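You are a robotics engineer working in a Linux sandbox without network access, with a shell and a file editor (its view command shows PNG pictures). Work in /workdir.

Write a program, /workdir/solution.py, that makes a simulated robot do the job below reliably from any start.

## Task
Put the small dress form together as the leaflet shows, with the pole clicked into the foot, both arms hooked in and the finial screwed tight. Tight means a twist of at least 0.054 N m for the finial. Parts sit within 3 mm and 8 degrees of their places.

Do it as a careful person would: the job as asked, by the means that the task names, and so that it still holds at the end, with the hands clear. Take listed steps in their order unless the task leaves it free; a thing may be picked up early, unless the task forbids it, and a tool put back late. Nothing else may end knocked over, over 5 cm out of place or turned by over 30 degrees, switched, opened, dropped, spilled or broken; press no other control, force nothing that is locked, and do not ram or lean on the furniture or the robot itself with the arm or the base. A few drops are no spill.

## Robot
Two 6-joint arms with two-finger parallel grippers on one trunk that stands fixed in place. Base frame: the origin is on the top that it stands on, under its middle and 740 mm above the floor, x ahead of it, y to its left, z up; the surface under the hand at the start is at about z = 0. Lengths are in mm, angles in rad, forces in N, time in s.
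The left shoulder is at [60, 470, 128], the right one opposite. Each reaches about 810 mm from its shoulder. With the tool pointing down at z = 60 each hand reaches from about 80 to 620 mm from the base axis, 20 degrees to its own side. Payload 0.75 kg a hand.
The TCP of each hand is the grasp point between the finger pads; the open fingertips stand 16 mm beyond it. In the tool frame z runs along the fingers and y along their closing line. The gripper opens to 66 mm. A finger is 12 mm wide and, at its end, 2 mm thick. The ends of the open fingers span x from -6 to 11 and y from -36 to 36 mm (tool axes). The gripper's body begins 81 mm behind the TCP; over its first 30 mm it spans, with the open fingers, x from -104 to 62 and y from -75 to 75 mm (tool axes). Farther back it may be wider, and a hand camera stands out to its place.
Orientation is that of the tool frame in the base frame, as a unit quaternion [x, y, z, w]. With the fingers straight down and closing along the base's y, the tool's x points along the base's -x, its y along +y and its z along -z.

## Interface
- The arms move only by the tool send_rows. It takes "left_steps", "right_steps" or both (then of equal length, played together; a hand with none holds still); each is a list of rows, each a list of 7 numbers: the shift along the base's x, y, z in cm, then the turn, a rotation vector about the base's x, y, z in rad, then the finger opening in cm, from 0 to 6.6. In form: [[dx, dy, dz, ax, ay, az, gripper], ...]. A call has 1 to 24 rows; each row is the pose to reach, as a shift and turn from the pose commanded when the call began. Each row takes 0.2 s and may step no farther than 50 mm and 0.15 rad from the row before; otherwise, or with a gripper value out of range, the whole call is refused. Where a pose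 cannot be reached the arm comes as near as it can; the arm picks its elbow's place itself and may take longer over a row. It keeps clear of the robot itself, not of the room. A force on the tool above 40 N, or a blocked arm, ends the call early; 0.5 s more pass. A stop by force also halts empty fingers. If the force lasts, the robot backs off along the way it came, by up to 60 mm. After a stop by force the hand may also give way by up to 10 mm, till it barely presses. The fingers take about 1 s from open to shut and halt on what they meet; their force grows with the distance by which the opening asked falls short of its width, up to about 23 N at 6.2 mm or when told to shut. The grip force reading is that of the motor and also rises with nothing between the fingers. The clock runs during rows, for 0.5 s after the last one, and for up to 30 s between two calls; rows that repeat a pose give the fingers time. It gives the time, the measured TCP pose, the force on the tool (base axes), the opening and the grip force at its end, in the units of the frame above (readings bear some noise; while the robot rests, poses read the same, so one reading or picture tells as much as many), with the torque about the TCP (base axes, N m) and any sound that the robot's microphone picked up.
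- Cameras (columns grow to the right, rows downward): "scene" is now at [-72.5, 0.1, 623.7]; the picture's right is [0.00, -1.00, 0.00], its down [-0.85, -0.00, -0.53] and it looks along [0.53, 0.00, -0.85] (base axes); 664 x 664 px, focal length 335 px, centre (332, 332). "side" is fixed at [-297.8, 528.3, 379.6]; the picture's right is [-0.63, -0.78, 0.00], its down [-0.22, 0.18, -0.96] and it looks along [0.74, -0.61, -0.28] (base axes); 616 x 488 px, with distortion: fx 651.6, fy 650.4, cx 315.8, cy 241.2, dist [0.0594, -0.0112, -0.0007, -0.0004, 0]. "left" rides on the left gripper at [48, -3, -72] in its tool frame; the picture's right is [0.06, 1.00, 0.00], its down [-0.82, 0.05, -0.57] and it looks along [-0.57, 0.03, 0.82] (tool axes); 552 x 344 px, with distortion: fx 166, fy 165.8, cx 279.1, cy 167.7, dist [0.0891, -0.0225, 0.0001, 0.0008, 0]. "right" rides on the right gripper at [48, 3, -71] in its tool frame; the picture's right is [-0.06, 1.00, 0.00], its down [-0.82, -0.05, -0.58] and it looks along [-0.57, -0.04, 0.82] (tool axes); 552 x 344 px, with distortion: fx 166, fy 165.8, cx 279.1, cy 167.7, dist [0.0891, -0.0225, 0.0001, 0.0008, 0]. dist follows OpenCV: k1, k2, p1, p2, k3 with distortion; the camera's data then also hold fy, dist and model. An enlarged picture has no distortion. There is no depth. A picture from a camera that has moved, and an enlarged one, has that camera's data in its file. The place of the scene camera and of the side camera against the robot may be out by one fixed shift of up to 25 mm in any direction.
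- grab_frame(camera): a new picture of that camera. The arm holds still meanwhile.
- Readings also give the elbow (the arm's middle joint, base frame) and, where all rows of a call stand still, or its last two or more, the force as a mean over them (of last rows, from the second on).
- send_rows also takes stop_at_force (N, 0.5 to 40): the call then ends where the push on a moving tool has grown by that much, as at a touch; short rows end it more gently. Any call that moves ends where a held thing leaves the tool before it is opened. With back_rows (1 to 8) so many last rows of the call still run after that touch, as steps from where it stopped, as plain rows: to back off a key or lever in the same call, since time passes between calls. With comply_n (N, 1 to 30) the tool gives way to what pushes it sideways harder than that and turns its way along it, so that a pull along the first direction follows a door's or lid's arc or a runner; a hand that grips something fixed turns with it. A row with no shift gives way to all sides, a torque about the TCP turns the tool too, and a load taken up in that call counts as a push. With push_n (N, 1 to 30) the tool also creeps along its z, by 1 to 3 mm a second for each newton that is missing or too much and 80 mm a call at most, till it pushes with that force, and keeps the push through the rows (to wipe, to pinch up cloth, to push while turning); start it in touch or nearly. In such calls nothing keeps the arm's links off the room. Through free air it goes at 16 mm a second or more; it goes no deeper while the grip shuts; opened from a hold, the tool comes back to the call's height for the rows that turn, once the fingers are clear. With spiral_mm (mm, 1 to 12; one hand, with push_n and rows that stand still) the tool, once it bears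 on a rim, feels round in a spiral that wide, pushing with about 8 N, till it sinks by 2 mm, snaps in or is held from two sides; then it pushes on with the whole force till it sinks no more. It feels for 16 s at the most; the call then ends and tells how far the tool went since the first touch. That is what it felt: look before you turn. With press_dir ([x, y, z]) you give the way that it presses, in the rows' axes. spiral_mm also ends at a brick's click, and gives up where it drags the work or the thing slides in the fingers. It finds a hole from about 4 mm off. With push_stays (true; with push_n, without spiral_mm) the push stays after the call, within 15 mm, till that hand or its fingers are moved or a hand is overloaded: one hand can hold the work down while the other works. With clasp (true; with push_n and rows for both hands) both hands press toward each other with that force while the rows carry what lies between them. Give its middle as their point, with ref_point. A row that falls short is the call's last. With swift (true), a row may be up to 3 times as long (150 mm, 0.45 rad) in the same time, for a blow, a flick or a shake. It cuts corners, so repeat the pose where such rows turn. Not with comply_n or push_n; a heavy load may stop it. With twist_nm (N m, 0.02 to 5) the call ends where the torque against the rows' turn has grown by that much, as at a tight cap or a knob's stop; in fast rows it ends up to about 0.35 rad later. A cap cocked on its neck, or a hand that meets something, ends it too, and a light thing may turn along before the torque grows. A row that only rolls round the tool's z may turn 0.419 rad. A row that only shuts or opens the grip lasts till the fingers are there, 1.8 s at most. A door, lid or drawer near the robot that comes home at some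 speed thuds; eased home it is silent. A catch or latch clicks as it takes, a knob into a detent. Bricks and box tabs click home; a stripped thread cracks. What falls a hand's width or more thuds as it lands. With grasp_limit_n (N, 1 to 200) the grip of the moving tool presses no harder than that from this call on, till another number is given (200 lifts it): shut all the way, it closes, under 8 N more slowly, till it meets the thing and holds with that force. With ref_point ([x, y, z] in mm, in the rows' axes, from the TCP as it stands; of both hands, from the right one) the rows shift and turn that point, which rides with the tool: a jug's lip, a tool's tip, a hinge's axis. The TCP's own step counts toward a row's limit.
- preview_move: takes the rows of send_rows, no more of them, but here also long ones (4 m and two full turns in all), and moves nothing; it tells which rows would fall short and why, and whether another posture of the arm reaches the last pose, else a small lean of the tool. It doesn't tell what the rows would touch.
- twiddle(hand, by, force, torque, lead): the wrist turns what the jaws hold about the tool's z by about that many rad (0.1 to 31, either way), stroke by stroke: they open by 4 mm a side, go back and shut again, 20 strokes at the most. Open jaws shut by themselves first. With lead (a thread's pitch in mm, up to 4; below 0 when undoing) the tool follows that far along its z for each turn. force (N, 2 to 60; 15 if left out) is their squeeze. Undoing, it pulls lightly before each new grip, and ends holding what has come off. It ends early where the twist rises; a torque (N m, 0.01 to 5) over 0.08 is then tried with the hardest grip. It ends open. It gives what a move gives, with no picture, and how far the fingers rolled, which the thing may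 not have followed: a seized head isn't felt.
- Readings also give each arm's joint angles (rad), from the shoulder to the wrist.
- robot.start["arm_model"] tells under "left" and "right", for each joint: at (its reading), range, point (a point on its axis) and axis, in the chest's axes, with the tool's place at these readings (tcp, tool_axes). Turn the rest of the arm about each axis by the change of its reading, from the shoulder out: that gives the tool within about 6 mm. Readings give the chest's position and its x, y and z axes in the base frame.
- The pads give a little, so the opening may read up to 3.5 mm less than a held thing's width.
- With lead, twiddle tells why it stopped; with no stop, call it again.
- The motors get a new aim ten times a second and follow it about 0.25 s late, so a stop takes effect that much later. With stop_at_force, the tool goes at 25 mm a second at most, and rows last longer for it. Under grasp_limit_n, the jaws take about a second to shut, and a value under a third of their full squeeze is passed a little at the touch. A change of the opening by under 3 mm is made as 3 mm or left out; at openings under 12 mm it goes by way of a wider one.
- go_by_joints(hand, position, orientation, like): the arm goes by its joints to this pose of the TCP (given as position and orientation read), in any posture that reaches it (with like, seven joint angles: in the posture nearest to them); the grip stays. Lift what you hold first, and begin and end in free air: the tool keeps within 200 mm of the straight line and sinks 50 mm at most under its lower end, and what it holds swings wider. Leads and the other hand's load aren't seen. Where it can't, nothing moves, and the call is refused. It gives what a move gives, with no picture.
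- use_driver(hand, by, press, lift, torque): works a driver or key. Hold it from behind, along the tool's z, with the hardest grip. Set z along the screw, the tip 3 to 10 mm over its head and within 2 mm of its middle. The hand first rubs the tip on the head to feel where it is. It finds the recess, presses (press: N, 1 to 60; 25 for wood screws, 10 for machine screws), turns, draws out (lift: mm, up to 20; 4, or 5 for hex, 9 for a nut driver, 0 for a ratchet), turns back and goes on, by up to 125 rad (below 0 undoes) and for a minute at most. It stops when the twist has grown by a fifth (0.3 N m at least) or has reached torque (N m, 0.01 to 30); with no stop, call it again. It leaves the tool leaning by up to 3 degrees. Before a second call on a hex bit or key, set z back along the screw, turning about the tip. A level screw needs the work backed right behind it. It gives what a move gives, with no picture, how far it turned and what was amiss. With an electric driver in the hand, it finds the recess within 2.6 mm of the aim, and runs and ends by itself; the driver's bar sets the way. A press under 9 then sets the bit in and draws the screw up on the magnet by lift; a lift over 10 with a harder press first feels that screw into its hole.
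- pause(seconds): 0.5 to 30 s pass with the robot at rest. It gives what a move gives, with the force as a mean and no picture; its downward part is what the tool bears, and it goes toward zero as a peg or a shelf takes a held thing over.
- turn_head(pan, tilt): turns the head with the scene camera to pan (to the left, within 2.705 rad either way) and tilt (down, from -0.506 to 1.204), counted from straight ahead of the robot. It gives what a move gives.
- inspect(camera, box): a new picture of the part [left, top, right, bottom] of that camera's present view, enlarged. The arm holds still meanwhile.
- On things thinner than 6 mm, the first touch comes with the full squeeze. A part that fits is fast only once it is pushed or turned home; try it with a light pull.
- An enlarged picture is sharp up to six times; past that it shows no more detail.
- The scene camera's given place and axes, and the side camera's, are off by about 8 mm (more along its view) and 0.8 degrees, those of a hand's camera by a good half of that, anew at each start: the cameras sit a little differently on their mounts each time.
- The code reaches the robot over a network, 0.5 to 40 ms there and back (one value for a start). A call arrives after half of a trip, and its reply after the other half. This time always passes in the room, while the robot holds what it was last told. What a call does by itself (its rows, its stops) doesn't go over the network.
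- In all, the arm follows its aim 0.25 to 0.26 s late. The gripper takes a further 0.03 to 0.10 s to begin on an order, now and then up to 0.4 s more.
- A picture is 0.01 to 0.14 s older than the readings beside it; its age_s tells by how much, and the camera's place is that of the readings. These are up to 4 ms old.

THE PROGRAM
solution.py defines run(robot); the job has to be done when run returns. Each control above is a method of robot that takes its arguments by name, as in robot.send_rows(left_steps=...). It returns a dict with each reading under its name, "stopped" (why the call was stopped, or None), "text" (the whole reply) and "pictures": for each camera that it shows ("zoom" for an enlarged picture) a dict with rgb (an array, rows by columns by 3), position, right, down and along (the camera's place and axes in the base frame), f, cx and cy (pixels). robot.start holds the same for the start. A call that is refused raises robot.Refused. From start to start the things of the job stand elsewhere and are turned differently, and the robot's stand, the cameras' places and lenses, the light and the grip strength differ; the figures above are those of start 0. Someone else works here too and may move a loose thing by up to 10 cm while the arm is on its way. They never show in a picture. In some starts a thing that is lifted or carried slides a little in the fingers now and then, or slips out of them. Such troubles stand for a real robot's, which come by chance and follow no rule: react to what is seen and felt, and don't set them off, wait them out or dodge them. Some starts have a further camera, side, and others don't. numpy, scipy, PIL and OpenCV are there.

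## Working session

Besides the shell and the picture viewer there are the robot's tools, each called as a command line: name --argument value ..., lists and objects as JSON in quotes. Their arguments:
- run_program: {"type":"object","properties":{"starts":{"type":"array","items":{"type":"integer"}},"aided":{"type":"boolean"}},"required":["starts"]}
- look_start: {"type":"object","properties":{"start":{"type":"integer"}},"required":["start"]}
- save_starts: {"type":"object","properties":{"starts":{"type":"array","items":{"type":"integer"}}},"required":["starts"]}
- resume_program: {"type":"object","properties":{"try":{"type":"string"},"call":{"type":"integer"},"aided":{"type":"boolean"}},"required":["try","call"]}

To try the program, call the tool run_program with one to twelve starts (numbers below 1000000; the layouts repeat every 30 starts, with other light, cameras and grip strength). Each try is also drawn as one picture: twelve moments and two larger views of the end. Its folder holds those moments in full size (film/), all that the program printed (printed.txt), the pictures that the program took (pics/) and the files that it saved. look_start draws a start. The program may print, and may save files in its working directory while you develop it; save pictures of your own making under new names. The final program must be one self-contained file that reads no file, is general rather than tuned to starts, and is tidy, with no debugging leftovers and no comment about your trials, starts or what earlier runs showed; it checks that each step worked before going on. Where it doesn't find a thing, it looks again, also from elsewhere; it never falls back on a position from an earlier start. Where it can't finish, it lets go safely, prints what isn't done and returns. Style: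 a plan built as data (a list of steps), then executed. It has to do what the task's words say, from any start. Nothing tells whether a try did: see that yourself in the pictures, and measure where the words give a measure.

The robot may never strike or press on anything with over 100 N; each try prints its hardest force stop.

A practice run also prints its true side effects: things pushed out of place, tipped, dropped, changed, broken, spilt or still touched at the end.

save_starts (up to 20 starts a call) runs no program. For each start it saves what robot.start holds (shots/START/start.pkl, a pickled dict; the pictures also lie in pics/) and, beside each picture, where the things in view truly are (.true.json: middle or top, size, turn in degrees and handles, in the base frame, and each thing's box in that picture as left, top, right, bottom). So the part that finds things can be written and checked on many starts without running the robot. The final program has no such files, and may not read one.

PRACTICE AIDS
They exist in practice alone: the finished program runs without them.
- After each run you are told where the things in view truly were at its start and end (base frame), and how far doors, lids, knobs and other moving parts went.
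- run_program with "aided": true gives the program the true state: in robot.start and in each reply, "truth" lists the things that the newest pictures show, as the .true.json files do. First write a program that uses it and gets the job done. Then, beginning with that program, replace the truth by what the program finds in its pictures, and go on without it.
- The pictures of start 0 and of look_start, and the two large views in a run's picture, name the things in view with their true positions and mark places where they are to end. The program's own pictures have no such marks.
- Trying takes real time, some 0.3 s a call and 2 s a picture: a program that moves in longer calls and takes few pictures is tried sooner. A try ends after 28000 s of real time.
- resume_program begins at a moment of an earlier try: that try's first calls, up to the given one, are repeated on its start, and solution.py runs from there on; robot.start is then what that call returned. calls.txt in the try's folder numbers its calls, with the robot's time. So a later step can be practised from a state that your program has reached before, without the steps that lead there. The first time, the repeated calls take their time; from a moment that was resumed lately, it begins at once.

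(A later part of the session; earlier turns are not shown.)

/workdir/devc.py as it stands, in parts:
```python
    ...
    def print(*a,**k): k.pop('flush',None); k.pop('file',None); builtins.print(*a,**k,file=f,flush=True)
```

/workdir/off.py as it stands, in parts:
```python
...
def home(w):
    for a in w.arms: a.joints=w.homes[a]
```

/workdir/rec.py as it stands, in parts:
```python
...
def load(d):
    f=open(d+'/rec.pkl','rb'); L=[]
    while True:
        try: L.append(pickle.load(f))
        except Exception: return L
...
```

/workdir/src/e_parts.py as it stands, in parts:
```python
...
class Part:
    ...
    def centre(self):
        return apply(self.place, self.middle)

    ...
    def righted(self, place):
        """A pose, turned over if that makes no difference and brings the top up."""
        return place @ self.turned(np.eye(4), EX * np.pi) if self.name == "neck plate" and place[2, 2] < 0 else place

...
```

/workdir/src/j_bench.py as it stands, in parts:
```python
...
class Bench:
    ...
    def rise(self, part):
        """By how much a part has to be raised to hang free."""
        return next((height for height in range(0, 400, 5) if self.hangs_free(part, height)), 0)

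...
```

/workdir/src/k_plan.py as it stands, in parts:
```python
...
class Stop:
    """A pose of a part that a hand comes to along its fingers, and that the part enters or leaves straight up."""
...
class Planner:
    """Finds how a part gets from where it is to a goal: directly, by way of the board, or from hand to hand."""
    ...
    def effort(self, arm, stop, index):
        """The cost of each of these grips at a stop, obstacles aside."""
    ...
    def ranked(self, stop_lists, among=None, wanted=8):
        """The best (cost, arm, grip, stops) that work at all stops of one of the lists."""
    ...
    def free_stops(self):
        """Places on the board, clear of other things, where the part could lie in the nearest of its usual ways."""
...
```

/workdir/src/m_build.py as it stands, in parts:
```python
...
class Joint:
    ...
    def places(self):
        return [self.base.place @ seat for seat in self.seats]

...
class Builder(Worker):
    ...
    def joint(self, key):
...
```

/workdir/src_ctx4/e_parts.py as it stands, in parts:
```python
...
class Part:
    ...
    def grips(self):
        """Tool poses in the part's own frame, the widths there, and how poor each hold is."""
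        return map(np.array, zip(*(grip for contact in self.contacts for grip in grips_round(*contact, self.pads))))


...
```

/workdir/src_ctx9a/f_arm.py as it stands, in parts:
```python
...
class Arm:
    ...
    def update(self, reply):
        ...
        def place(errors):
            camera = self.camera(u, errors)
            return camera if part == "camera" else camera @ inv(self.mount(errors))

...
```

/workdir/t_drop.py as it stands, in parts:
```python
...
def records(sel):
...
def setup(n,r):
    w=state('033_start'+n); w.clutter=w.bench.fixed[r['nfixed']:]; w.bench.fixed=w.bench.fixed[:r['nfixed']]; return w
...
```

```bash
cd /workdir && cat src/m_build.py src/n_run.py; cat full.py devc.py mk.sh
```

```text
# ---------------------------------------------------------------- putting the form together

STACK = ("stem", "hip", "waist", "chest", "shoulder", "neck", "plate", "finial")
THREAD_START, THREAD_END, THREAD_PITCH = 7.5, 1.5, 1.0
TIGHT = 0.085
SIDE_PUSHES, TOP_PUSHES = (8, 11, 14, 17, 20), (10, 14, 18, 22, 26, 30)


class Joint:
    """How a part goes onto its base, straight down to one of some seats (poses in the frame of the base).

    Its nose meets the base when it is mouth mm over the seat; from narrows on it fits closely.
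    For the first look it keeps off by standoff.
    """

    def __init__(self, base, seats, mouth, narrows=None, nose=(0, 0, 0), standoff=(0, 0, 12)):
        self.base, self.origin, self.mouth, self.narrows = base, base.place, mouth, narrows or mouth
        self.nose, self.standoff = np.array(nose), np.array(standoff)
        self.seats = [inv(base.place) @ seat for seat in seats]

    def places(self):
        return [self.base.place @ seat for seat in self.seats]

    def surroundings(self, *places):
        """Points round the nose of a part in these poses."""
        return np.vstack([apply(place, self.nose) + box((-32, 32), (-32, 32), (-30, 45)).corners for place in places])


class Builder(Worker):
    """The steps of the leaflet."""

    def level(self, key):
        """The height at which a part of the stack stands."""
        below = sum(self.parts[k].height for k in STACK[:STACK.index(key)])
        return BOARD_TOP + SOCKET_TOP + below

    def joint(self, key):
        part, foot, pole, shoulder = (self.parts[k] for k in (key, "foot", "pole", "shoulder"))
        if key == "pole":
            seats = [foot.place @ pose((SOCKET_FLOOR + 0.6) * EZ) @ turn for turn in part.turns()]
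            return Joint(foot, seats, SOCKET_TOP - SOCKET_FLOOR - 0.6, standoff=(0, 0, 40))
        if key in STACK:
            height = self.level(key) + THREAD_START * (key == "finial")
            seat = upright((*pole.centre()[:2], height), np.pi / 2 + wrap(yaw_of(foot.place), np.pi / 2))
            mouth = pole.place[2, 3] + POLE_LENGTH - height
            return Joint(pole, [seat @ turn for turn in part.turns()], mouth, (mouth - STUD_LENGTH) * (key != "finial"))
        seats = [shoulder.place @ turn @ pose((-ARM_HOLE, 0, shoulder.height)) for turn in shoulder.turns()]
        hooked = [p.place for p in self.bench.placed() if p.fitted and p.name == part.name]
        seats = [seat for seat in seats if all(norm(gap(seat, place)[:3]) > 20 for place in hooked)]
        return Joint(shoulder, seats, PEG_LENGTH, nose=-PEG_LENGTH * EZ, standoff=(-12, 0, 10))

    def line_up(self, leg, joint, seat, height):
        """Brings the load to a height over its seat, unless it has slid in the fingers."""
        arm, free = leg.arm, height > joint.mouth
        for round_ in range(5):
            near = joint.surroundings(shifted(joint.base.place @ seat, height * EZ), arm.load.place)
            self.regard(arm, joint, near, free and not round_)
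            if free and leg.slipped():
                return False
            place = shifted(joint.base.place @ seat, height * EZ)
            miss = apply(place, joint.nose) - apply(arm.load.place, joint.nose)
            if norm(miss * (1, 1, 0.2)) < 1.0 and norm(gap(place, arm.load.place)[3:]) < 1.2 * DEG:
                break
            wary = free and not round_ and norm(miss * (1, 1, 0.15)) > 3
            aim = place @ pose(0.3 * wary * joint.standoff) @ inv(arm.held)
            if norm(miss) > 15:
                self.rig.glide(arm, aim)
            left = self.rig.settle(arm, aim, 0.6 + wary, 6, apply(arm.held, joint.nose), (1, 1, 0.15))
            log("line up", round_, miss, left)  # DEV
        return True

    def join(self, leg, joint):
        """Lowers the load to its seat; where it meets a rim, it is lifted and lined up again.

        Gives the seat, or nothing if the grip has to be planned anew.
        """
        arm, base, random = leg.arm, joint.base, np.random.default_rng(len(leg.arm.load.tried))
        seat, hover = inv(base.place) @ leg.stop.place, joint.mouth + 6
        above, seated = shifted(leg.stop.place, hover * EZ), leg.stop.place @ inv(arm.held)
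        self.go(arm, arm.readings_for(above @ pose(joint.standoff) @ inv(arm.held)))
        tools = straight(arm.tool(), seated, 40, 1) + [backed(seated, STANDOFF)]
        if arm.opening > 2:
            self.watch(joint.surroundings(above, arm.load.place), [arm.load, base], tools)
        entered = max(joint.narrows - 4, joint.narrows / 2)
        for attempt in range(8):
            if not self.line_up(leg, joint, seat, hover):
                return None
            aside = np.r_[random.normal(0, 0.15 * attempt, 2), 0]
            height = self.sink(arm, shifted(base.place @ seat, aside), entered - 1, 3, 11, 0.3)
            if height < entered:
                for _ in range(3):
                    if height > 3:
                        self.ease(arm)
                        height = self.sink(arm, base.place @ seat, 2, 12 if height < 30 else 20, 13)
                self.ease(arm)
                self.regard(arm, wide=False)
                height = gap(arm.load.place, base.place @ seat)[2]
                if height < min(7, entered):
                    return base.place @ seat
            hover = (joint.narrows if height < joint.mouth - 6 else joint.mouth) + 6
            self.ease(arm)
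            self.rig.glide(arm, shifted(arm.tool(), (hover + 1 - height) * EZ), 4)
        arm.load.tried.append(leg.grip)
        raise Trouble(f"the {arm.load.name} does not go in")

    def sits(self, part, seat, arm=None):
        """Looks, with the head and perhaps a hand, whether a part sits at a seat, and if so notes it there."""
        points = apply(seat, part.skin)
        points = np.vstack([points - 10, points + 10])
        views, slack = self.views(arm, points) if arm else ([self.rig.scene_view(points)], 0.3)
        blockers = self.bench.blockers(part)
        fit = fit_shapes([(part.shape, seat, part.doubt([1, 1, 2], (1.5, 1.5, 3)))], views, blockers, slack=slack)[0]
        miss = gap(fit.place, seat)
        log("sits", part.name, round(fit.share, 2), miss / spread(1, 1))  # DEV
        show(views, [(part, fit)], blockers)  # DEV
        if fit.share > 0.5 and norm(gap(fit.place @ pose(part.middle), seat @ pose(part.middle)) / spread(4.5, 10)) < 1:
            part.place = fit.place if part.name == "padded arm" else upright(seat[:3, 3], yaw_of(fit.place))
            part.fitted = part.sure = True
        return part.fitted

    def bring(self, key):
        """Brings a part to its seat; gives the arm that holds it there, and the seat."""
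        part = self.parts[key]
        self.review()
        self.look_for(self.parts["foot"])
        self.parts["foot"].fitted = True
        joint = self.joint(key)
        if not part.sure and not any(self.sits(part, place) for place in joint.places()[:2]):
            self.look_for(part)
        if part.fitted:
            return None, part.place
        for _ in range(3):
            leg = self.fetch(part, [Stop(place, joint.mouth + 12, "goal") for place in joint.places()])
            seat = self.join(leg, joint)
            if seat is not None:
                return leg.arm, seat
        raise Trouble(f"the {part.name} keeps sliding in the fingers")

    def push(self, arm, forces):
        """Presses down harder and harder till the pole has clicked or the fingers lose their hold.

        Tells whether the pole was borne: it has clicked, or it stood the lightest push.
        """
        height, borne = arm.tool()[2, 3], False
        for force in forces:
            stopped = self.rig.press(arm, force, comply_n=2)
            if stopped or "snap" in self.rig.heard or arm.tool()[2, 3] < height - 7:
                break
            borne = True
        self.rig.anchor(arm)
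        return borne or "snap" in self.rig.heard

    def fit(self, key):
        """Puts a part on the form and lets it go."""
        arm, seat = self.bring(key)
        if arm:
            if key == "pole" and not self.push(arm, SIDE_PUSHES):
                raise Trouble("the pole does not stand in the socket")
            self.let_go(arm)
            if not self.sits(self.parts[key], seat, arm):
                self.parts[key].lose()
                raise Trouble(f"the {self.parts[key].name} does not sit right")

    def hook(self, key):
        """Hooks in a padded arm: the one beyond the foot first, since it can reach one side only."""
        loose = [k for k, part in self.parts.items() if part.name == "padded arm" and not part.fitted]
        rank = {k: (self.holder(self.parts[k]) is not None, self.parts[k].place is not None and
                    self.parts[k].centre()[0] > 0) for k in loose}
        self.fit(max(loose, key=rank.get))

    def bear_on(self, pole):
        """Takes the standing pole by its stud and bears on its shoulder."""
        planner = Planner(self.bench, pole, [], stud_grips())
        options = planner.ranked([(Stop(pole.place, 0, "goal"),)])
        if not options:
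            raise Trouble("the top of the pole is out of reach")
        leg = planner.leg(options[0])
        self.reach_for(leg.arm, pole, leg.grip, leg.width)
        if self.rig.jaws(leg.arm, 0, grasp_limit_n=200) > 2:
            self.push(leg.arm, TOP_PUSHES)
        self.let_go(leg.arm)

    def click(self, key):
        """Where the pole has not clicked under a hold on its sides, pushes it home from above."""
        pole = self.parts[key]
        if "snap" not in self.rig.heard:
            pole.lose()
            self.review()
            self.look_for(pole)
            if pole.fitted:
                self.bear_on(pole)
            else:
                self.fit(key)
        if "snap" not in self.rig.heard:
            raise Trouble("the pole did not click")

    def stroke(self, arm, tools, squeeze, stops=1):
        """Turns the hand through some poses and back; gives the mean torque that it read at its stops on the way."""
        rig, joints, readings = self.rig, arm.readings_for(tools), []
        rig.settle(arm, tools[0], 1.0, 4)
        if squeeze and not 22 < rig.jaws(arm, 0, grasp_limit_n=squeeze) < 30:
            raise Trouble("the fingers did not get the finial")
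        for piece in np.array_split(joints[1:], stops):
            stopped = rig.drive(arm, piece, learn=False)
            readings.append(arm.twist)
            if stopped:
                break
        rig.jaws(arm, opening_for(27))
        rig.drive(arm, joints[travel(joints, arm.joints).argmin()::-1])
        return np.mean(readings)

    def tighten(self, key):
        """Screws the finial down in strokes about its axis, with a light grip that slips when it is home.

        The twist is what the torque reads more in a firm stroke than in one with open fingers.
        """
        self.review()
        finial = self.parts[key]
        arm = min(self.arms, key=lambda arm: norm(apply(arm.base(), arm.shoulder) - finial.centre()))
        outward = finial.centre() - apply(arm.base(), arm.shoulder)
        azimuths = np.arctan2(outward[1], outward[0]) + np.linspace(45, -45, 19) * DEG
        grips = np.array([aimed(13 * EZ, azimuth, 30 * DEG) @ pose((-3.5, 0, -9)) for azimuth in azimuths])
        finial.place = pose(finial.place[:3, 3])
        self.reach_for(arm, finial, grips[0], 27)
        squeezes = [13, 13, 13, 16, 19, 23]
        for _ in range(8):
            ends = []
            for run in (grips, grips[::-1]):
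                self.rig.drive(arm, arm.readings_for(pose(finial.place[:3, 3]) @ run))
                ends.append(self.spot(arm, finial, run is grips)[:3, 3])
            tools = np.array([pose(centre) for centre in np.linspace(ends[1], ends[0], len(grips))]) @ grips
            left = finial.place[2, 3] - self.level(key) - THREAD_END
            log("finial left", left)  # DEV
            strokes = int(np.clip(4 * left / THREAD_PITCH + 3, 3, 9))
            for _ in range(strokes):
                self.stroke(arm, tools, 7)
            finial.place = shifted(finial.place, -min(left, strokes * THREAD_PITCH / 4) * EZ)
            if left < 2:
                twist = np.mean([self.stroke(arm, tools[:9], squeezes[0], 8) - self.stroke(arm, tools[:9], 0, 8)
                                 for _ in range(2)])
                log("twist", squeezes[0], twist)  # DEV
                squeezes = squeezes[1:] or squeezes
                if twist > TIGHT:
                    return self.let_go(arm)
        raise Trouble("the finial does not get tight")

    def inspect(self):
        """With the hands clear, looks whether all parts are still on the form."""
        self.review()
        strays = self.bench.strays(self.bench.form())
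        if strays:
            raise Trouble("not seen in place: " + ", ".join(part.name for part in strays))

    def stand_down(self):
        """Lays down what the hands hold and takes them out of the way."""
        for arm in self.arms:
            if arm.load:
                self.set_aside(arm)
        self.park(*self.arms)
# ---------------------------------------------------------------- the plan

ATTEMPTS = 6
PLAN = [
    ("find the board", Builder.clear_view),
    ("find the parts", Builder.find_parts),
    ("measure the left arm", Builder.calibrate, "left"),
    ("measure the right arm", Builder.calibrate, "right"),
    ("set the pole into the foot", Builder.fit, "pole"),
    ("click the pole home", Builder.click, "pole"),
    ("slide on the stem", Builder.fit, "stem"),
    ("slide on the hip block", Builder.fit, "hip"),
    ("slide on the waist block", Builder.fit, "waist"),
    ("slide on the chest block", Builder.fit, "chest"),
    ("slide on the shoulder block", Builder.fit, "shoulder"),
    ("hook in the first arm", Builder.hook, "first arm"),
    ("hook in the second arm", Builder.hook, "second arm"),
    ("slide on the neck block", Builder.fit, "neck"),
    ("slide on the neck plate", Builder.fit, "plate"),
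    ("set the finial on the pole", Builder.fit, "finial"),
    ("screw the finial tight", Builder.tighten, "finial"),
    ("check the form", Builder.inspect),
]


def succeeds(builder, title, action, *arguments):
    try:
        action(builder, *arguments)
    except (Trouble, builder.rig.robot.Refused) as trouble:
        print(f"{title}: {trouble}")
        return False
    return True


def carry_out(builder, step):
    for _ in range(ATTEMPTS):
        if succeeds(builder, *step):
            return True
        trouble_hook(builder, step)  # DEV
        succeeds(builder, "get clear", Builder.recover)
    return False


def run(robot):
    builder = Builder(robot)
    for number, step in enumerate(PLAN):
        if not carry_out(builder, step):
            succeeds(builder, "let go", Builder.stand_down)
            print("Not done:", "; ".join(title for title, *_ in PLAN[number:]))
            return
    print("The dress form is together.")
exec(open('/workdir/lib.py').read()); exec(open('/workdir/devc.py').read()); DUMP.append(1)
import traceback
quiet()
FROM=None; UPTO=99
def brief(robot,foot):
    return [(t['name'][:8],(np.array(t['centre'])-foot).astype(int).tolist(),t['tilt'],int(t['yaw'])) for t in robot.truth.values()]
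def trouble_hook(w,step):
    log('TROUBLE in',step[0],'call',w.rig.robot.n); log(brief(w.rig.robot,w.foot0)); save_state(w,'t%d'%w.rig.robot.n)
def run(robot):
    first=0
    if FROM: robot,w=resume(robot,FROM[0]); first=FROM[1]; w.foot0=w.__dict__.get('foot0',np.zeros(3))
    else:
        robot=Recorder(robot); w=Builder(robot); w.foot0=foot_of(robot) if 'truth' in robot.start else np.zeros(3)
    for n,step in list(enumerate(PLAN))[first:UPTO]:
        log('=====',n,step[0],'call',robot.n,'cpu',round(time.process_time()-T0),'real',round(time.time()-T1))
        try: ok=carry_out(w,step)
        except Exception: log(traceback.format_exc()); loud(traceback.format_exc()[-600:]); return
        if n==1 and 'truth' in robot.start: log('CHECK',check(w.bench,robot.start['truth'],w.foot0))
        if not ok: log('GAVE UP',step[0]); loud('GAVE UP',step[0]); succeeds(w,'let go',Builder.stand_down); return
        if n>=3: save_state(w,'p%d'%(n+1))
    log('DONE',robot.n,round(time.time()-T1)); loud('DONE')
# dev helpers on top of lib (exec after lib)
from rec import *
def truth_place(t,foot):
    return np.array(t['centre'])-foot
def foot_of(robot): return np.array([t for t in robot.start['truth'] if 'foot' in t['name']][0]['centre'])*(1,1,0)
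def park(rig):
    for arm in rig.arms:
        u=arm.joints.copy(); u[1]-=.25
        rig.follow(arm,[arm.joints,u,arm.readings_for(aimed((230,arm.sign*400,330),0,0))]); rig.anchor(arm); arm.park=arm.joints
    rig.note(rig.robot.turn_head(pan=0.0,tilt=1.0)); rig.place_robot()
def check(bench,truth,foot):
    out=[]
    for k,p in bench.parts.items():
        T=[t for t in truth if p.name in t['name']]
        if p.place is None: out.append(k+' MISSING'); continue
        if not T: out.append(k+' ?'); continue
        t=min(T,key=lambda t:norm(t['centre']-foot-p.centre())); e=p.centre()-(t['centre']-foot)
        dy=wrap(yaw_of(p.place)-t['yaw']*DEG,2*np.pi/p.fold)/DEG if k!='finial' and 'arm' not in k else 0
        dt=lean_of(p.place)/DEG-t['tilt']
        if norm(e)>1.6 or abs(dy)>2 or abs(dt)>3: out.append('%s %s yaw %.0f tilt %.0f/%d'%(k,e.round(1),dy,lean_of(p.place)/DEG,t['tilt']))
    return out
def pack(v): return dict(rgb=v.rgb.astype(np.uint8),f=v.f,cx=v.centre[0]+.5,cy=v.centre[1]+.5),v.camera
def save_state(w,name):
    """everything the worker knows, to go on from with resume_program"""
    r=w.rig.robot; w.rig.robot=None
    st=dict(arms=[{k:v for k,v in a.__dict__.items() if k!='load'} for a in w.arms],loads=[next((k for k,p in w.parts.items() if p is a.load),None) for a in w.arms],
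      foot0=getattr(w,'foot0',None),places={k:(p.place,p.fitted) for k,p in w.parts.items()},sure={k:p.sure for k,p in w.parts.items()},memory=w.bench.memory and pack(w.bench.memory),cam=w.rig.scene_camera,fixed=[h.corners for h in w.bench.fixed],plain=w.rig.plain,
      homes=[w.homes[a] for a in w.arms],start={k:v for k,v in r.start.items()},call=r.n,heard=w.rig.heard)
    w.rig.robot=r; pickle.dump(st,open(name+'.state','wb')); log('STATE',name,'call',r.n)
def load_state(robot,f,cls=None):
    st=pickle.load(open('/workdir/runs/'+f+'.state','rb')); robot.start=st['start']; robot.n=st.get('call',0); w=(cls or Builder)(robot)
    for a,d,l,h in zip(w.arms,st['arms'],st['loads'],st['homes']): a.__dict__.update(d); a.load=w.parts.get(l); w.homes[a]=h
    for k,p in w.parts.items(): p.place,p.fitted=st['places'][k]
    for k,p in w.parts.items(): p.sure=st.get('sure',{}).get(k,p.place is not None and k!='neck')
    w.bench.memory=View(*st['memory']) if st.get('memory') else None
    w.rig.scene_camera=st['cam']; w.bench.fixed=[Hull(c) for c in st['fixed']]; w.foot0=st.get('foot0',np.array((380,-40,0))); w.rig.plain=st['plain']; w.rig.heard=st.get('heard','snap')
    return w

def tr(robot,foot,*names): return [(t['name'][:8],(np.array(t['centre'])-foot).tolist(),t['tilt'],t['yaw']) for t in robot.last.get('truth',[]) if any(n in t['name'] for n in names)]
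def resume(robot,f):
    now=robot.start; robot=Recorder(robot); w=load_state(robot,f); w.rig.note(now); return robot,w
def load_fits(d):
    f=open('/workdir/runs/'+d+'/fits.pkl','rb'); out={}
    while True:
        try: n,vs,fs,bl=pickle.load(f)
        except EOFError: return out
        out[n]=(vs,fs,bl)
def unpack(rec):
    vs,fs,bl=rec; return [View(dict(rgb=cv2.imdecode(b,1),f=f,cx=c[0]+.5,cy=c[1]+.5),cam) for b,f,c,cam in vs],fs,[Hull(c) for c in bl]

import builtins
loud=builtins.print
def quiet():
    """send all printing to log.txt"""
    global print
    f=open('log.txt','w')
    def print(*a,**k): k.pop('flush',None); k.pop('file',None); builtins.print(*a,**k,file=f,flush=True)
#!/bin/bash
# mk.sh NAME driver.py : snapshot src to snap/NAME and make solution.py from a dev driver
mkdir -p snap; rm -rf snap/$1; cp -r src snap/$1; (echo "SRC='/workdir/snap/$1'"; cat ${2:-full.py}) > solution.py
```

```bash
cd /workdir && cat t_dplan.py; echo ------; cat t_drop.py; echo -----; cat lib.py off.py expd.py rec.py; ls -la drops_*.pkl
```

```text
# offline: plans for the dropped parts (poses from t_drop), playing the legs through
exec(open('/workdir/t_drop.py').read().split("if __name__")[0])
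P={}
for f in ('odd1','odd2'): P.update(pickle.load(open('drops_%s.pkl'%f,'rb')))
order=['pole','stem','hip','waist','chest','shoulder','first arm','second arm','neck','plate','finial']
for n,r,t in records(sys.argv[1:]):
    if n not in P or n in('60/d7','60/d8','69/d2','69/d3','65/d1','65/d8','60/d2'): continue
    w=setup(n,r); key=r['key']; part=w.parts[key]; home(w); foot=w.parts['foot']
    for k in order[:order.index(key)]:   # as if the earlier ones were on
        p=w.parts[k]; p.place=w.joint(k).places()[0]; p.fitted=True
    part.place=part.righted(P[n]); j=w.joint(key); t0=time.time(); out=[]
    if 'arm' in key and key=='second arm':
        w.parts['first arm'].fitted=False; j=w.joint(key); w.parts['first arm'].place=None
    for rnd in range(6):
        pl=Planner(w.bench,part,[Stop(p,j.mouth+12,'goal') for p in j.places()]); legs=pl.legs()
        out.append('%.0f:'%pl.cost+'>'.join(l.arm.side[0]+'-'+l.stop.kind+str(int(l.width)) for l in legs))
        if not legs or legs[-1].stop.kind=='goal': break
        for a in w.arms: a.load=None
        part.place=[l.stop.place for l in legs if l.stop.place is not None][-1]; l=legs[-1]
        if l.stop.kind=='hand': l.arm.load=part; l.arm.held=inv(l.grip); l.arm.opening=l.width-1.5
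    print(n,key,t['tilt'],(t['centre']-w.foot0).tolist(),' | '.join(out),'%.0fs'%(time.time()-t0),'' if legs and legs[-1].stop.kind=='goal' else 'NONE',flush=True)
------
# offline: general finder on the drop records.  t_drop.py [all|odd|START/dI ...]
exec(open('/workdir/off.py').read())
from PIL import ImageDraw
def records(sel):
    for f in sorted(glob.glob('runs/033_start*/d*.pkl')):
        n=f[14:-4]
        if '68' in f: continue
        r=pickle.load(open(f,'rb'))
        if not r['t']: continue
        t=r['t'][0]
        usual=(t['tilt']==0 and t['foot_top_z'][0] in (0,9)) or ('arm' in r['key'] and t['tilt']==88 and t['foot_top_z'][0] in (6,-3) and t['foot_top_z'][1]<30)
        if n in sel or 'all' in sel or ('odd1' in sel and not usual and n<'65') or ('odd2' in sel and not usual and n>='65') or ('odd' in sel and not usual) or ('usual' in sel and usual): yield n,r,t
def setup(n,r):
    w=state('033_start'+n); w.clutter=w.bench.fixed[r['nfixed']:]; w.bench.fixed=w.bench.fixed[:r['nfixed']]; return w
if __name__=='__main__':
  ims=[]; out={}
  for n,r,t in records(sys.argv[1:]):
    w=setup(n,r); part=w.parts[r['key']]; c=t['centre']-w.foot0; t0=time.time()
    B,A=[View(r[k],w.rig.scene_camera) for k in('before','after')]
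    spots=changed_spots(B,A,w.bench.hulls(),[h for a in w.arms for h in arm_hulls(a,a.joints,OPEN)])
    d=[norm(A.project(s+15*EZ)-A.project(c))*2.1 for s in spots]
    if not d or min(d)>60: print(n,r['key'],'NO SPOT',d); continue
    spot=spots[np.argmin(d)]; v=View(*r['close'][1]); bl=w.bench.blockers()
    w.bench.board=board_colour([A]); lk=lambda v:(lambda p:np.mean(np.min([h.distance(apply(p,part.skin[::5])) for h in HH],0)<1)<.5 and shows_tint(part,p,v,board,()))
    FF=max([w.bench.lies(part,v,s) for s,k in zip(spots,d) if k<max(45,min(d)+1)],key=lambda F:F[0].evidence); f1=FF[0]
    if f1 is None: print(n,'NONE'); continue
    t1=time.time()-t0
    e=lambda f:'%.2f n%3d d%5.1f tilt %3.0f'%(f.share,f.count,norm(apply(f.place,part.middle)-c),lean_of(f.place)/DEG)
    line='%-6s %-10s tilt %3d spots %d off %2.0f z %3.0f | %s'%(n,r['key'],t['tilt'],len(spots),min(d),spot[2],e(f1)); f=f1; vs=[View(*r['close'][0])]
    if r['hand']:
        ob=[a for a in w.arms if a.side==r['ob'][0]][0]; ob.joints=r['ob'][1]; bl=w.bench.blockers()
        vs.append(View(*r['hand'][0])); f=fit_in_depth(part,part.lookalikes(f1.place)+[g.place for g in FF[:10]],vs,bl,(.3,2.5)); line+=' | '+e(f)
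    bad=norm(apply(f.place,part.middle)-c)>5.5 or abs(wrap(lean_of(f.place)/DEG-t['tilt'],180 if r['key']=='plate' else 360))>6
    if bad or f.share<.7 or f1.share<.7 or len(sys.argv)>2: print(line,'%.0f %.0fs'%(t1,time.time()-t0),'BAD' if bad else '',flush=True); out[n]=f.place
    if bad:
      for k,v in enumerate(vs):
        im=crop(v,overlay(v,part.shape,shifted(f.place,f.shifts[k]),bl,None,1),apply(f.place,part.skin),1,30,260); ImageDraw.Draw(im).text((2,2),n,fill=(255,0,0)); ims.append(im)
  if ims: mont(ims,'m_%s.png'%sys.argv[1][:4].replace('/',''),6,1)
  pickle.dump(out,open('drops_%s.pkl'%sys.argv[1].replace('/','_'),'wb'))
-----
import glob,pickle,sys,time; sys.path.insert(0,"/workdir")
for _f in sorted(glob.glob(globals().get('SRC','/workdir/src')+'/*.py')): exec(compile(open(_f).read(),_f,'exec'))
from PIL import Image
from mont import mont
np.set_printoptions(precision=2,suppress=True,linewidth=200)
def campose(p):
    R=np.array([p['right'],p['down'],p['along']]).T; u,_,vt=np.linalg.svd(R); return pose(p['position'],u@vt)
def pinhole(p): return p
def dots(view,pts,col=(0,255,0),im=None,S=2):
    if im is None: im=cv2.resize(view.rgb.astype(np.uint8),None,fx=S,fy=S,interpolation=cv2.INTER_CUBIC)
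    pts=np.asarray(pts)
    if len(pts)==0: return im
    uv=view.project(pts)[view.depth(pts)>5] if pts.shape[1]==3 else pts
    for u in uv[view.inside(uv)]: cv2.circle(im,tuple(np.round(((u+.5)*S-.5)*16).astype(int).tolist()),16,col,-1,cv2.LINE_AA,4)
    return im
def overlay(view,shape,place,blockers=(),im=None,S=2,col=(0,255,0)):
    return dots(view,seen_pieces(shape,place,view,blockers)[1],col,im,S)
def crop(view,im,pts,S=2,pad=25,size=400):
    uv=(view.project(pts)+.5)*S; lo=uv.min(0)-pad;hi=uv.max(0)+pad;c=(lo+hi)/2;h=(hi-lo).max()/2
    return Image.fromarray(im).crop(tuple(int(x) for x in(*(c-h),*(c+h)))).resize((size,size),Image.LANCZOS)
DEV=[]
T0=time.process_time(); T1=time.time()
def log(*a): print(*[np.round(x,1).tolist() if isinstance(x,np.ndarray) else round(float(x),2) if isinstance(x,float) else x for x in a],flush=True)
NSHOW=[0]; DUMP=[]
def show(views,fits,blockers):
    ims=[]
    for k,v in enumerate(views):
        im=None
        for (p,f),col in zip(fits,((0,255,0),(255,0,255),(0,255,255))): im=overlay(v,p.shape,shifted(f.place,f.shifts[k]),blockers,im,1,col)
        ims.append(Image.fromarray(im))
    if DUMP: pickle.dump((NSHOW[0]+1,[(cv2.imencode('.png',v.rgb.astype(np.uint8))[1],v.f,v.centre,v.camera) for v in views],[(p.name,f.place,f.shifts,f.share) for p,f in fits],[h.corners for h in blockers]),open('fits.pkl','ab'))
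    NSHOW[0]+=1; mont(ims,'fit%03d.jpg'%NSHOW[0],len(ims),1)
    print('[f%d]'%NSHOW[0],end='')
# offline helpers: state(f) gives a Builder with a dummy robot
exec(open('/workdir/lib.py').read()); exec(open('/workdir/devc.py').read())
class Dummy:
    class Refused(Exception): pass
def state(f):
    w=load_state(Dummy(),f)
    return w
def home(w):
    for a in w.arms: a.joints=w.homes[a]
exec(open('/workdir/lib.py').read()); exec(open('/workdir/devc.py').read())
import traceback
quiet()
def run(robot):
    robot=Recorder(robot); w=Builder(robot); w.foot0=foot_of(robot); rig=w.rig
    rnd=np.random.default_rng(int(os.getcwd().split('start')[-1])+1000); no=int(os.getcwd().split('start')[-1])
    for step in PLAN[:4]: carry_out(w,step)
    order=['pole','stem','hip','waist','chest','shoulder','first arm','second arm','neck','plate','finial']
    real=[0,1,1,2,0,1,3,1,0,2,1,4][no%12]; dropped=[]
    base_fixed=list(w.bench.fixed)
    for i,key in enumerate(order):
      try:
        part=w.parts[key]
        if i<real:
            carry_out(w,(key,Builder.fit,key)); continue
        w.park(*w.arms); w.parts['foot'].fitted=True; w.bench.follow_form()
        if w.bench.strays([part]): log('moved',key); continue
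        before=rig.picture('scene')
        fp=w.parts['foot'].place
        if key=='pole': goals=[Stop(fp@pose(16*EZ)@t,41,'goal') for t in part.turns()]; up=75
        elif 'arm' in key: goals=[Stop(upright((0,s*31,210),-s*np.pi/2),28,'goal') for s in ((-1,) if part.centre()[0]>0 else (1,))]; up=32
        else: z=w.level(key); goals=[Stop(upright((*fp[:2,3],z),np.pi/2)@t,265-z,'goal') for t in part.turns()]; up=271-z
        if 'arm' in key and rnd.random()<.5:
            leg=Planner(w.bench,part,goals).legs()[0]; w.take(part,leg); goal=leg.stop.place
        else:
            leg=w.fetch(part,goals); goal=shifted(leg.stop.place,up*EZ)
        a=leg.arm; P=paced(w.space(a).route(a.joints,a.readings_for(goal@inv(a.held)),18),.045)
        k=int(min(len(P)-1,rnd.uniform(.1,1.15)*len(P)))
        if k>24: rig.drive(a,P[:k-8]); first=k-8
        else: first=0
        aims=[a.chain(j+a.droop(j))[0] for j in P[first:k+6]][-24:]; m=len(aims)-len(P[k:k+6])
        rows=[[*(gap(x,a.aim)/(10,10,10,1,1,1)).tolist(),0. if n<m else min(6.6,(a.opening+6)/10)] for n,x in enumerate(aims)]
        rows+= [rows[-1]]*min(4,24-len(rows))
        at=(a.world(P[k])[0]@a.held)
        try: rig.note(robot.send_rows(**{a.side+'_steps':rows})); a.aim=aims[-1]
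        except robot.Refused as e: log('refused',e)
        a.grip=min(66,a.opening+14); rig.anchor(a); rig.jaws(a,66); a.load=None; part.place=None
        rig.note(robot.pause(seconds=3)); w.park(*w.arms)
        after=rig.picture('scene'); T=[t for t in robot.last['truth'] if part.name in t['name']]
        known=[p.centre() for p in w.bench.placed() if p.name==part.name]+[d for n,d in dropped if n==part.name]
        T=[t for t in T if all(norm(t['centre']-w.foot0-c)>12 for c in known)]
        log('DROP',key,'%d/%d'%(k,len(P)),'from',apply(at,part.middle),'tilt',round(lean_of(at)/DEG),'->',[((t['centre']-w.foot0).tolist(),t['tilt'],t['foot_top_z']) for t in T])
        wide=[rig.scene_view(np.array([(x,y,0) for x in xs for y in ys])) for xs in ((MAP_X[0],-110),(-130,MAP_X[1])) for ys in ((MAP_Y[0],10),(-10,MAP_Y[1]))]
        rec=dict(key=key,before=before,after=after,truth=robot.last['truth'],wide=[pack(v) for v in wide],close=[],hand=[],t=T[:1])
        save_state(w,'d%d'%i)
        if T:
            c=T[0]['centre']-w.foot0; r=max(T[0]['size'])/2; dropped.append((part.name,c))
            rec['close']=[pack(rig.scene_view(c+box(*[(-q,q)]*2,(-20,20)).corners)) for q in (r+22,r+60)]
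            part.place=pose(c,ON_SIDE[:3,:3] if r>50 else None)@pose(-part.middle)
            near=c+box((-r,r),(-r,r),(-20,20)).corners
            z=T[0]['foot_top_z']; w.bench.fixed.append(box((c[0]-r,c[0]+r),(c[1]-r,c[1]+r),(0,z[1])))
            blk=w.bench.fixed.pop(); ob=w.watch(near,[part])
            if ob: rec['hand']=[pack(rig.hand_view(ob,c+box(*[(-q,q)]*2,(-20,20)).corners)) for q in (r+20,)]; rec['ob']=(ob.side,ob.joints)
            w.park(*w.arms); part.place=None
            if r>50: blk=box((c[0]-r*.6,c[0]+r*.6),(c[1]-r*.6,c[1]+r*.6),(0,z[1]))
            w.bench.fixed.append(blk)
        rec['nfixed']=len(base_fixed); pickle.dump(rec,open('d%d.pkl'%i,'wb'))
      except (Trouble,robot.Refused) as e:
        log('skip',key,e); succeeds(w,'clear',Builder.recover)
        for a in w.arms:
            if a.load: succeeds(w,'aside',Builder.stand_down)
      except Exception: log(traceback.format_exc()); loud(traceback.format_exc()[-500:])
def trouble_hook(w,step): pass
import pickle,glob,numpy as np,copy,os
from PIL import Image
def strip(r):
    r=dict(r); r['pictures']={k:{a:b for a,b in p.items() if a!='rgb'} for k,p in r.get('pictures',{}).items()}; return r
class Recorder:
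    def __init__(s,robot):
        s._r=robot; s.start=robot.start; s.Refused=robot.Refused; s.n=0; s.f=open('rec.pkl','wb'); s.last=robot.start; s.truth={}
        pickle.dump(('start',{},strip(robot.start)),s.f)
    def __getattr__(s,name):
        def call(**k):
            s.n+=1
            try: r=getattr(s._r,name)(**k)
            except s.Refused as e: pickle.dump((name,k,{'refused':str(e)}),s.f); s.f.flush(); raise
            pickle.dump((name,k,strip(r)),s.f); s.f.flush(); s.last=r
            for t in r.get('truth',[]):
                if 'leaflet' not in t['name']: s.truth[t['name'],sum(u['name']==t['name'] and u['centre']<t['centre'] for u in r['truth'])]=t
            return r
        return call
def load(d):
    f=open(d+'/rec.pkl','rb'); L=[]
    while True:
        try: L.append(pickle.load(f))
        except Exception: return L
class End(BaseException): pass
class Replay:
    class Refused(Exception): pass
    def __init__(s,d,stop=10**9):
        s.d=d; s.L=load(d); s.n=0; s.stop=stop; s.files={}
        for f in sorted(glob.glob(d+'/pics/*.png'),key=lambda f:int(os.path.basename(f).split('_')[0])): s.files.setdefault(os.path.basename(f).split('_')[1][:-4],[]).append(f)
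        s.start=s.fill(s.L[0][2]); s.last=s.start
    def fill(s,r):
        r=copy.deepcopy(r)
        for k,p in r['pictures'].items(): s.file=s.files[k].pop(0); p['rgb']=np.array(Image.open(s.file).convert('RGB'))
        return r
    def __getattr__(s,name):
        def call(**k):
            s.n+=1
            if s.n>=min(len(s.L),s.stop): raise End()
            n,kk,r=s.L[s.n]
            if n!=name: print('replay diverged at',s.n,n,name); raise End()
            if 'refused' in r: raise s.Refused(r['refused'])
            s.last=s.fill(r); return s.last
        return call
-rw-r--r-- 1 agent agent  797 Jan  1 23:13 drops_71_d10.pkl
-rw-r--r-- 1 agent agent 2477 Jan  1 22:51 drops_odd.pkl
-rw-r--r-- 1 agent agent  626 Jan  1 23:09 drops_odd1.pkl
-rw-r--r-- 1 agent agent  795 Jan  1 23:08 drops_odd2.pkl
-rw-r--r-- 1 agent agent  289 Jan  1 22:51 drops_usual.pkl
```

```bash
cd /workdir && export OMP_NUM_THREADS=1 OPENBLAS_NUM_THREADS=1 && python3 - <<'E'
s=open('t_drop.py').read()
s=s.replace(",flush=True); out[n]=f.place\n",",flush=True)\n    out[n]=f.place\n")
open('t_drop.py','w').write(s)
E
(timeout 560 python3 t_drop.py odd1 > o1.txt 2>&1 &  timeout 560 python3 t_drop.py odd2 > o2.txt 2>&1; wait); cat o1.txt o2.txt
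```

```text
60/d7  second arm tilt  77 spots 17 off 22 z   0 | 0.92 n178 d 56.0 tilt  87 | 0.86 n271 d 56.8 tilt  88 11 12s BAD
60/d8  neck       tilt   0 spots 6 off  6 z   0 | 0.60 n 48 d 39.1 tilt  46 | 0.43 n 99 d 11.2 tilt   0 5 6s BAD
62/d4  chest      tilt  75 spots 21 off  8 z   0 | 0.97 n163 d  5.9 tilt  72 | 0.67 n193 d  3.1 tilt  73 7 8s 
65/d8  neck       tilt   0 spots 7 off  3 z   0 | 0.58 n 50 d 30.7 tilt   3 | 0.97 n184 d  0.8 tilt   0 6 7s 
69/d2  hip        tilt   0 spots 28 off 18 z   0 | 0.58 n117 d 77.6 tilt 135 | 0.37 n138 d 85.2 tilt 135 22 23s BAD
69/d3  waist      tilt   0 spots 26 off 14 z   0 | 0.58 n 88 d157.6 tilt 135 | 0.54 n 81 d154.7 tilt 135 18 19s BAD
```

```bash
cd /workdir && export OMP_NUM_THREADS=1 OPENBLAS_NUM_THREADS=1 && ls -la drops_odd*.pkl && (timeout 560 python3 t_dplan.py odd1 > o1.txt 2>&1 &  timeout 560 python3 t_dplan.py odd2 > o2.txt 2>&1; wait); cat o1.txt o2.txt
```

```text
-rw-r--r-- 1 agent agent 2477 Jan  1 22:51 drops_odd.pkl
-rw-r--r-- 1 agent agent 3651 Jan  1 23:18 drops_odd1.pkl
-rw-r--r-- 1 agent agent 3484 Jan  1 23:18 drops_odd2.pkl
60/d0 pole 95 [-20.0, -126.0, 22.0] -0:r-goal9 0s 
Traceback (most recent call last):
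  File "/workdir/t_dplan.py", line 8, in <module>
    w=setup(n,r); key=r['key']; part=w.parts[key]; home(w); foot=w.parts['foot']
  File "<string>", line 14, in setup
  File "<string>", line 6, in state
  File "<string>", line 31, in load_state
  File "/workdir/src/l_work.py", line 11, in __init__
    self.bench = Bench(self.rig)
                 ~~~~~^^^^^^^^^^
  File "/workdir/src/j_bench.py", line 36, in __init__
    self.rig, self.parts, self.fixed, self.memory = rig, kit(), [], None
                                                         ~~~^^
  File "/workdir/src/e_parts.py", line 154, in kit
    "foot": foot(), "pole": pole(), "first arm": padded_arm(), "second arm": padded_arm(), "finial": finial(),
            ~~~~^^
TypeError: 'Part' object is not callable
66/d4 chest 151 [-65.0, -72.0, 38.0] 6:r-air56>l-hand34 | 2:l-air34>r-goal56 5s 
Traceback (most recent call last):
  File "/workdir/t_dplan.py", line 8, in <module>
    w=setup(n,r); key=r['key']; part=w.parts[key]; home(w); foot=w.parts['foot']
  File "<string>", line 14, in setup
  File "<string>", line 6, in state
  File "<string>", line 31, in load_state
  File "/workdir/src/l_work.py", line 11, in __init__
    self.bench = Bench(self.rig)
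                 ~~~~~^^^^^^^^^^
  File "/workdir/src/j_bench.py", line 36, in __init__
    self.rig, self.parts, self.fixed, self.memory = rig, kit(), [], None
                                                         ~~~^^
  File "/workdir/src/e_parts.py", line 154, in kit
    "foot": foot(), "pole": pole(), "first arm": padded_arm(), "second arm": padded_arm(), "finial": finial(),
            ~~~~^^
TypeError: 'Part' object is not callable
```

```bash
cd /workdir && export OMP_NUM_THREADS=1 OPENBLAS_NUM_THREADS=1 && sed -i "s/; home(w); foot=w.parts\['foot'\]/; home(w)/" t_dplan.py && (timeout 560 python3 t_dplan.py odd1 > o1.txt 2>&1 &  timeout 560 python3 t_dplan.py odd2 > o2.txt 2>&1; wait); cat o1.txt o2.txt
```

```text
60/d0 pole 95 [-20.0, -126.0, 22.0] -0:r-goal9 0s 
60/d4 chest 75 [10.0, -214.0, 35.0] 5:r-air34>l-goal56 2s 
61/d1 stem 103 [-72.0, -92.0, 24.0] 7:r-air32>l-goal32 5s 
61/d10 finial 90 [-64.0, -63.0, 23.0] 1:r-goal27 0s 
61/d2 hip 87 [-132.0, 26.0, 38.0] 4:l-air38>r-goal58 3s 
61/d6 first arm 25 [2.0, -47.0, 56.0] 0:r-goal18 0s 
62/d1 stem 0 [1.0, -36.0, 39.0] -1:r-goal32 0s 
62/d4 chest 75 [127.0, -144.0, 35.0] 4:r-air34>l-goal56 2s 
62/d7 second arm 92 [-88.0, 49.0, 21.0] 4:r-air18>l-goal19 3s 
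62/d8 neck 0 [-30.0, -1.0, 35.0] 8:r-lying33 | -1:r-goal31 5s 
63/d2 hip 179 [-48.0, -5.0, 44.0] 5:l-air58>r-hand38 | 4:r-air38>l-goal58 6s 
63/d3 waist 101 [42.0, -75.0, 33.0] 6:r-air27>l-goal54 3s 
63/d5 shoulder 176 [29.0, 97.0, 33.0] 5:l-air56>r-hand27 | 3:r-air27>l-goal56 7s 
63/d8 neck 180 [-43.0, 143.0, 20.0] 4:l-air33>r-goal31 4s 
64/d0 pole 79 [-9.0, 163.0, 36.0] 2:l-goal9 0s 
64/d1 stem 103 [-37.0, -101.0, 24.0] 4:r-goal32 0s 
64/d7 second arm 88 [-3.0, 112.0, 26.0] 99: 1s NONE
64/d9 plate 180 [77.0, -78.0, 14.0] 3:r-goal27 0s 
66/d4 chest 151 [-65.0, -72.0, 38.0] 6:r-air56>l-hand34 | 2:l-air34>r-goal56 5s 
67/d1 stem 103 [-184.0, 139.0, 15.0] 1:l-goal32 0s 
67/d10 finial 69 [-67.0, -44.0, 24.0] -1:l-goal27 0s 
67/d4 chest 11 [-13.0, -93.0, 32.0] -1:r-goal56 0s 
67/d5 shoulder 180 [-99.0, 218.0, 23.0] 5:l-air56>r-hand27 | 2:r-air27>l-goal56 10s 
67/d7 second arm 101 [-22.0, -63.0, 30.0] 5:r-air18>l-goal19 3s 
69/d7 second arm 81 [-188.0, -153.0, 13.0] 4:l-goal16 0s 
69/d8 neck 99 [-92.0, 48.0, 22.0] 6:l-lying33 | -1:l-goal31 5s 
70/d3 waist 17 [-76.0, -92.0, 32.0] 1:r-goal54 0s 
70/d5 shoulder 13 [24.0, 80.0, 30.0] -0:l-goal56 0s 
70/d6 first arm 88 [-52.0, 22.0, 26.0] 6:l-air15>r-goal18 3s 
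70/d8 neck 99 [-133.0, 189.0, 23.0] 99: 3s NONE
70/d9 plate 90 [-20.0, 88.0, 23.0] 3:l-goal27 0s 
71/d10 finial 123 [-84.0, 29.0, 22.0] 5:r-air27>l-goal27 5s 
71/d6 first arm 96 [-10.0, 108.0, 35.0] 4:l-air18>r-goal19 2s 
71/d7 second arm 100 [-169.0, -29.0, 19.0] 4:r-air15>l-goal19 3s 
```

```bash
cd /workdir && export OMP_NUM_THREADS=1 OPENBLAS_NUM_THREADS=1 && cat > t18.py <<'E'
exec(open('/workdir/t_drop.py').read().split("if __name__")[0])
P={}
for f in ('odd1','odd2'): P.update(pickle.load(open('drops_%s.pkl'%f,'rb')))
order=['pole','stem','hip','waist','chest','shoulder','first arm','second arm','neck','plate','finial']
for n,r,t in records(sys.argv[1:]):
    w=setup(n,r); key=r['key']; part=w.parts[key]; home(w)
    for k in order[:order.index(key)]:
        p=w.parts[k]; p.place=w.joint(k).places()[0]; p.fitted=True
    part.place=part.righted(P[n]); j=w.joint(key)
    if key=='second arm':
        w.parts['first arm'].fitted=False; j=w.joint(key); w.parts['first arm'].place=None
    pl=Planner(w.bench,part,[Stop(p,j.mouth+12,'goal') for p in j.places()])
    print(n,w.foot0,part.place.round(2),'rise',pl.start[0].rise,w.bench.rise(part))
    print([(k,p.centre().round()) for k,p in w.parts.items() if p.place is not None and not p.fitted])
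    g=pl.ranked([pl.start],wanted=120); tk=pl.ranked([(x,) for x in pl.goals],wanted=120); st=pl.free_stops()
    print(len(g),len(tk),len(st), [(a.side,np.isfinite(pl.effort(a,pl.start[0],np.arange(len(pl.grips)))).sum()) for a in w.arms])
    print([(round(c,1),a.side,pl.grips[k][:3,2].round(1)) for c,a,k,_ in g[:60:6]])
    print([(round(c,1),a.side,pl.grips[k][:3,2].round(1)) for c,a,k,_ in tk[:120:12]])
E
python3 t18.py 64/d7 70/d8
```

```text
64/d7 [380. -40.   0.] [[  0.22  -0.25   0.94  44.79]
 [  0.7   -0.63  -0.33 105.38]
 [  0.68   0.74   0.04  36.43]
 [  0.     0.     0.     1.  ]] rise 45 15
[('second arm', array([ -3., 112.,  26.])), ('finial', array([ 15., 122.,  21.])), ('neck', array([-261.,   91.,   11.])), ('plate', array([ 121., -121.,   13.]))]
0 120 160 [('left', np.int64(876)), ('right', np.int64(1016))]
[]
[(np.float64(1.0), 'right', array([ 0.7, -0. , -0.7])), (np.float64(1.1), 'right', array([ 0.7, -0. , -0.7])), (np.float64(1.1), 'right', array([ 0.8, -0. , -0.6])), (np.float64(1.2), 'left', array([ 0.6, -0. , -0.8])), (np.float64(1.2), 'left', array([ 0.6, -0. , -0.8])), (np.float64(1.3), 'right', array([ 0.8, -0. , -0.6])), (np.float64(1.4), 'left', array([ 0.7, -0. , -0.7])), (np.float64(1.5), 'right', array([ 0.6, -0. , -0.8])), (np.float64(1.8), 'right', array([ 0.7, -0. , -0.7])), (np.float64(2.3), 'left', array([ 0.8, -0. , -0.6]))]
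70/d8 [230.  10.   0.] [[   0.26   -0.05   -0.96 -122.28]
 [  -0.87   -0.45   -0.21  191.23]
 [  -0.42    0.89   -0.16   25.27]
 [   0.      0.      0.      1.  ]] rise 45 5
[('finial', array([  28., -101.,   21.])), ('neck', array([-133.,  189.,   23.])), ('plate', array([ -7., 309.,  14.]))]
0 120 152 [('left', np.int64(384)), ('right', np.int64(175))]
[]
[(np.float64(1.1), 'right', array([ 0.7, -0. , -0.7])), (np.float64(1.3), 'left', array([ 0.7, -0. , -0.7])), (np.float64(1.5), 'left', array([ 0.8, -0. , -0.6])), (np.float64(1.6), 'left', array([-0.7,  0. , -0.7])), (np.float64(1.7), 'right', array([ 0.6, -0. , -0.8])), (np.float64(1.9), 'left', array([-0.8,  0. , -0.6])), (np.float64(2.1), 'left', array([ 0.7, -0. , -0.7])), (np.float64(2.2), 'left', array([ 0.8, -0. , -0.6])), (np.float64(2.4), 'right', array([-0.8,  0. , -0.6])), (np.float64(2.5), 'left', array([ 0.6, -0. , -0.8]))]
```

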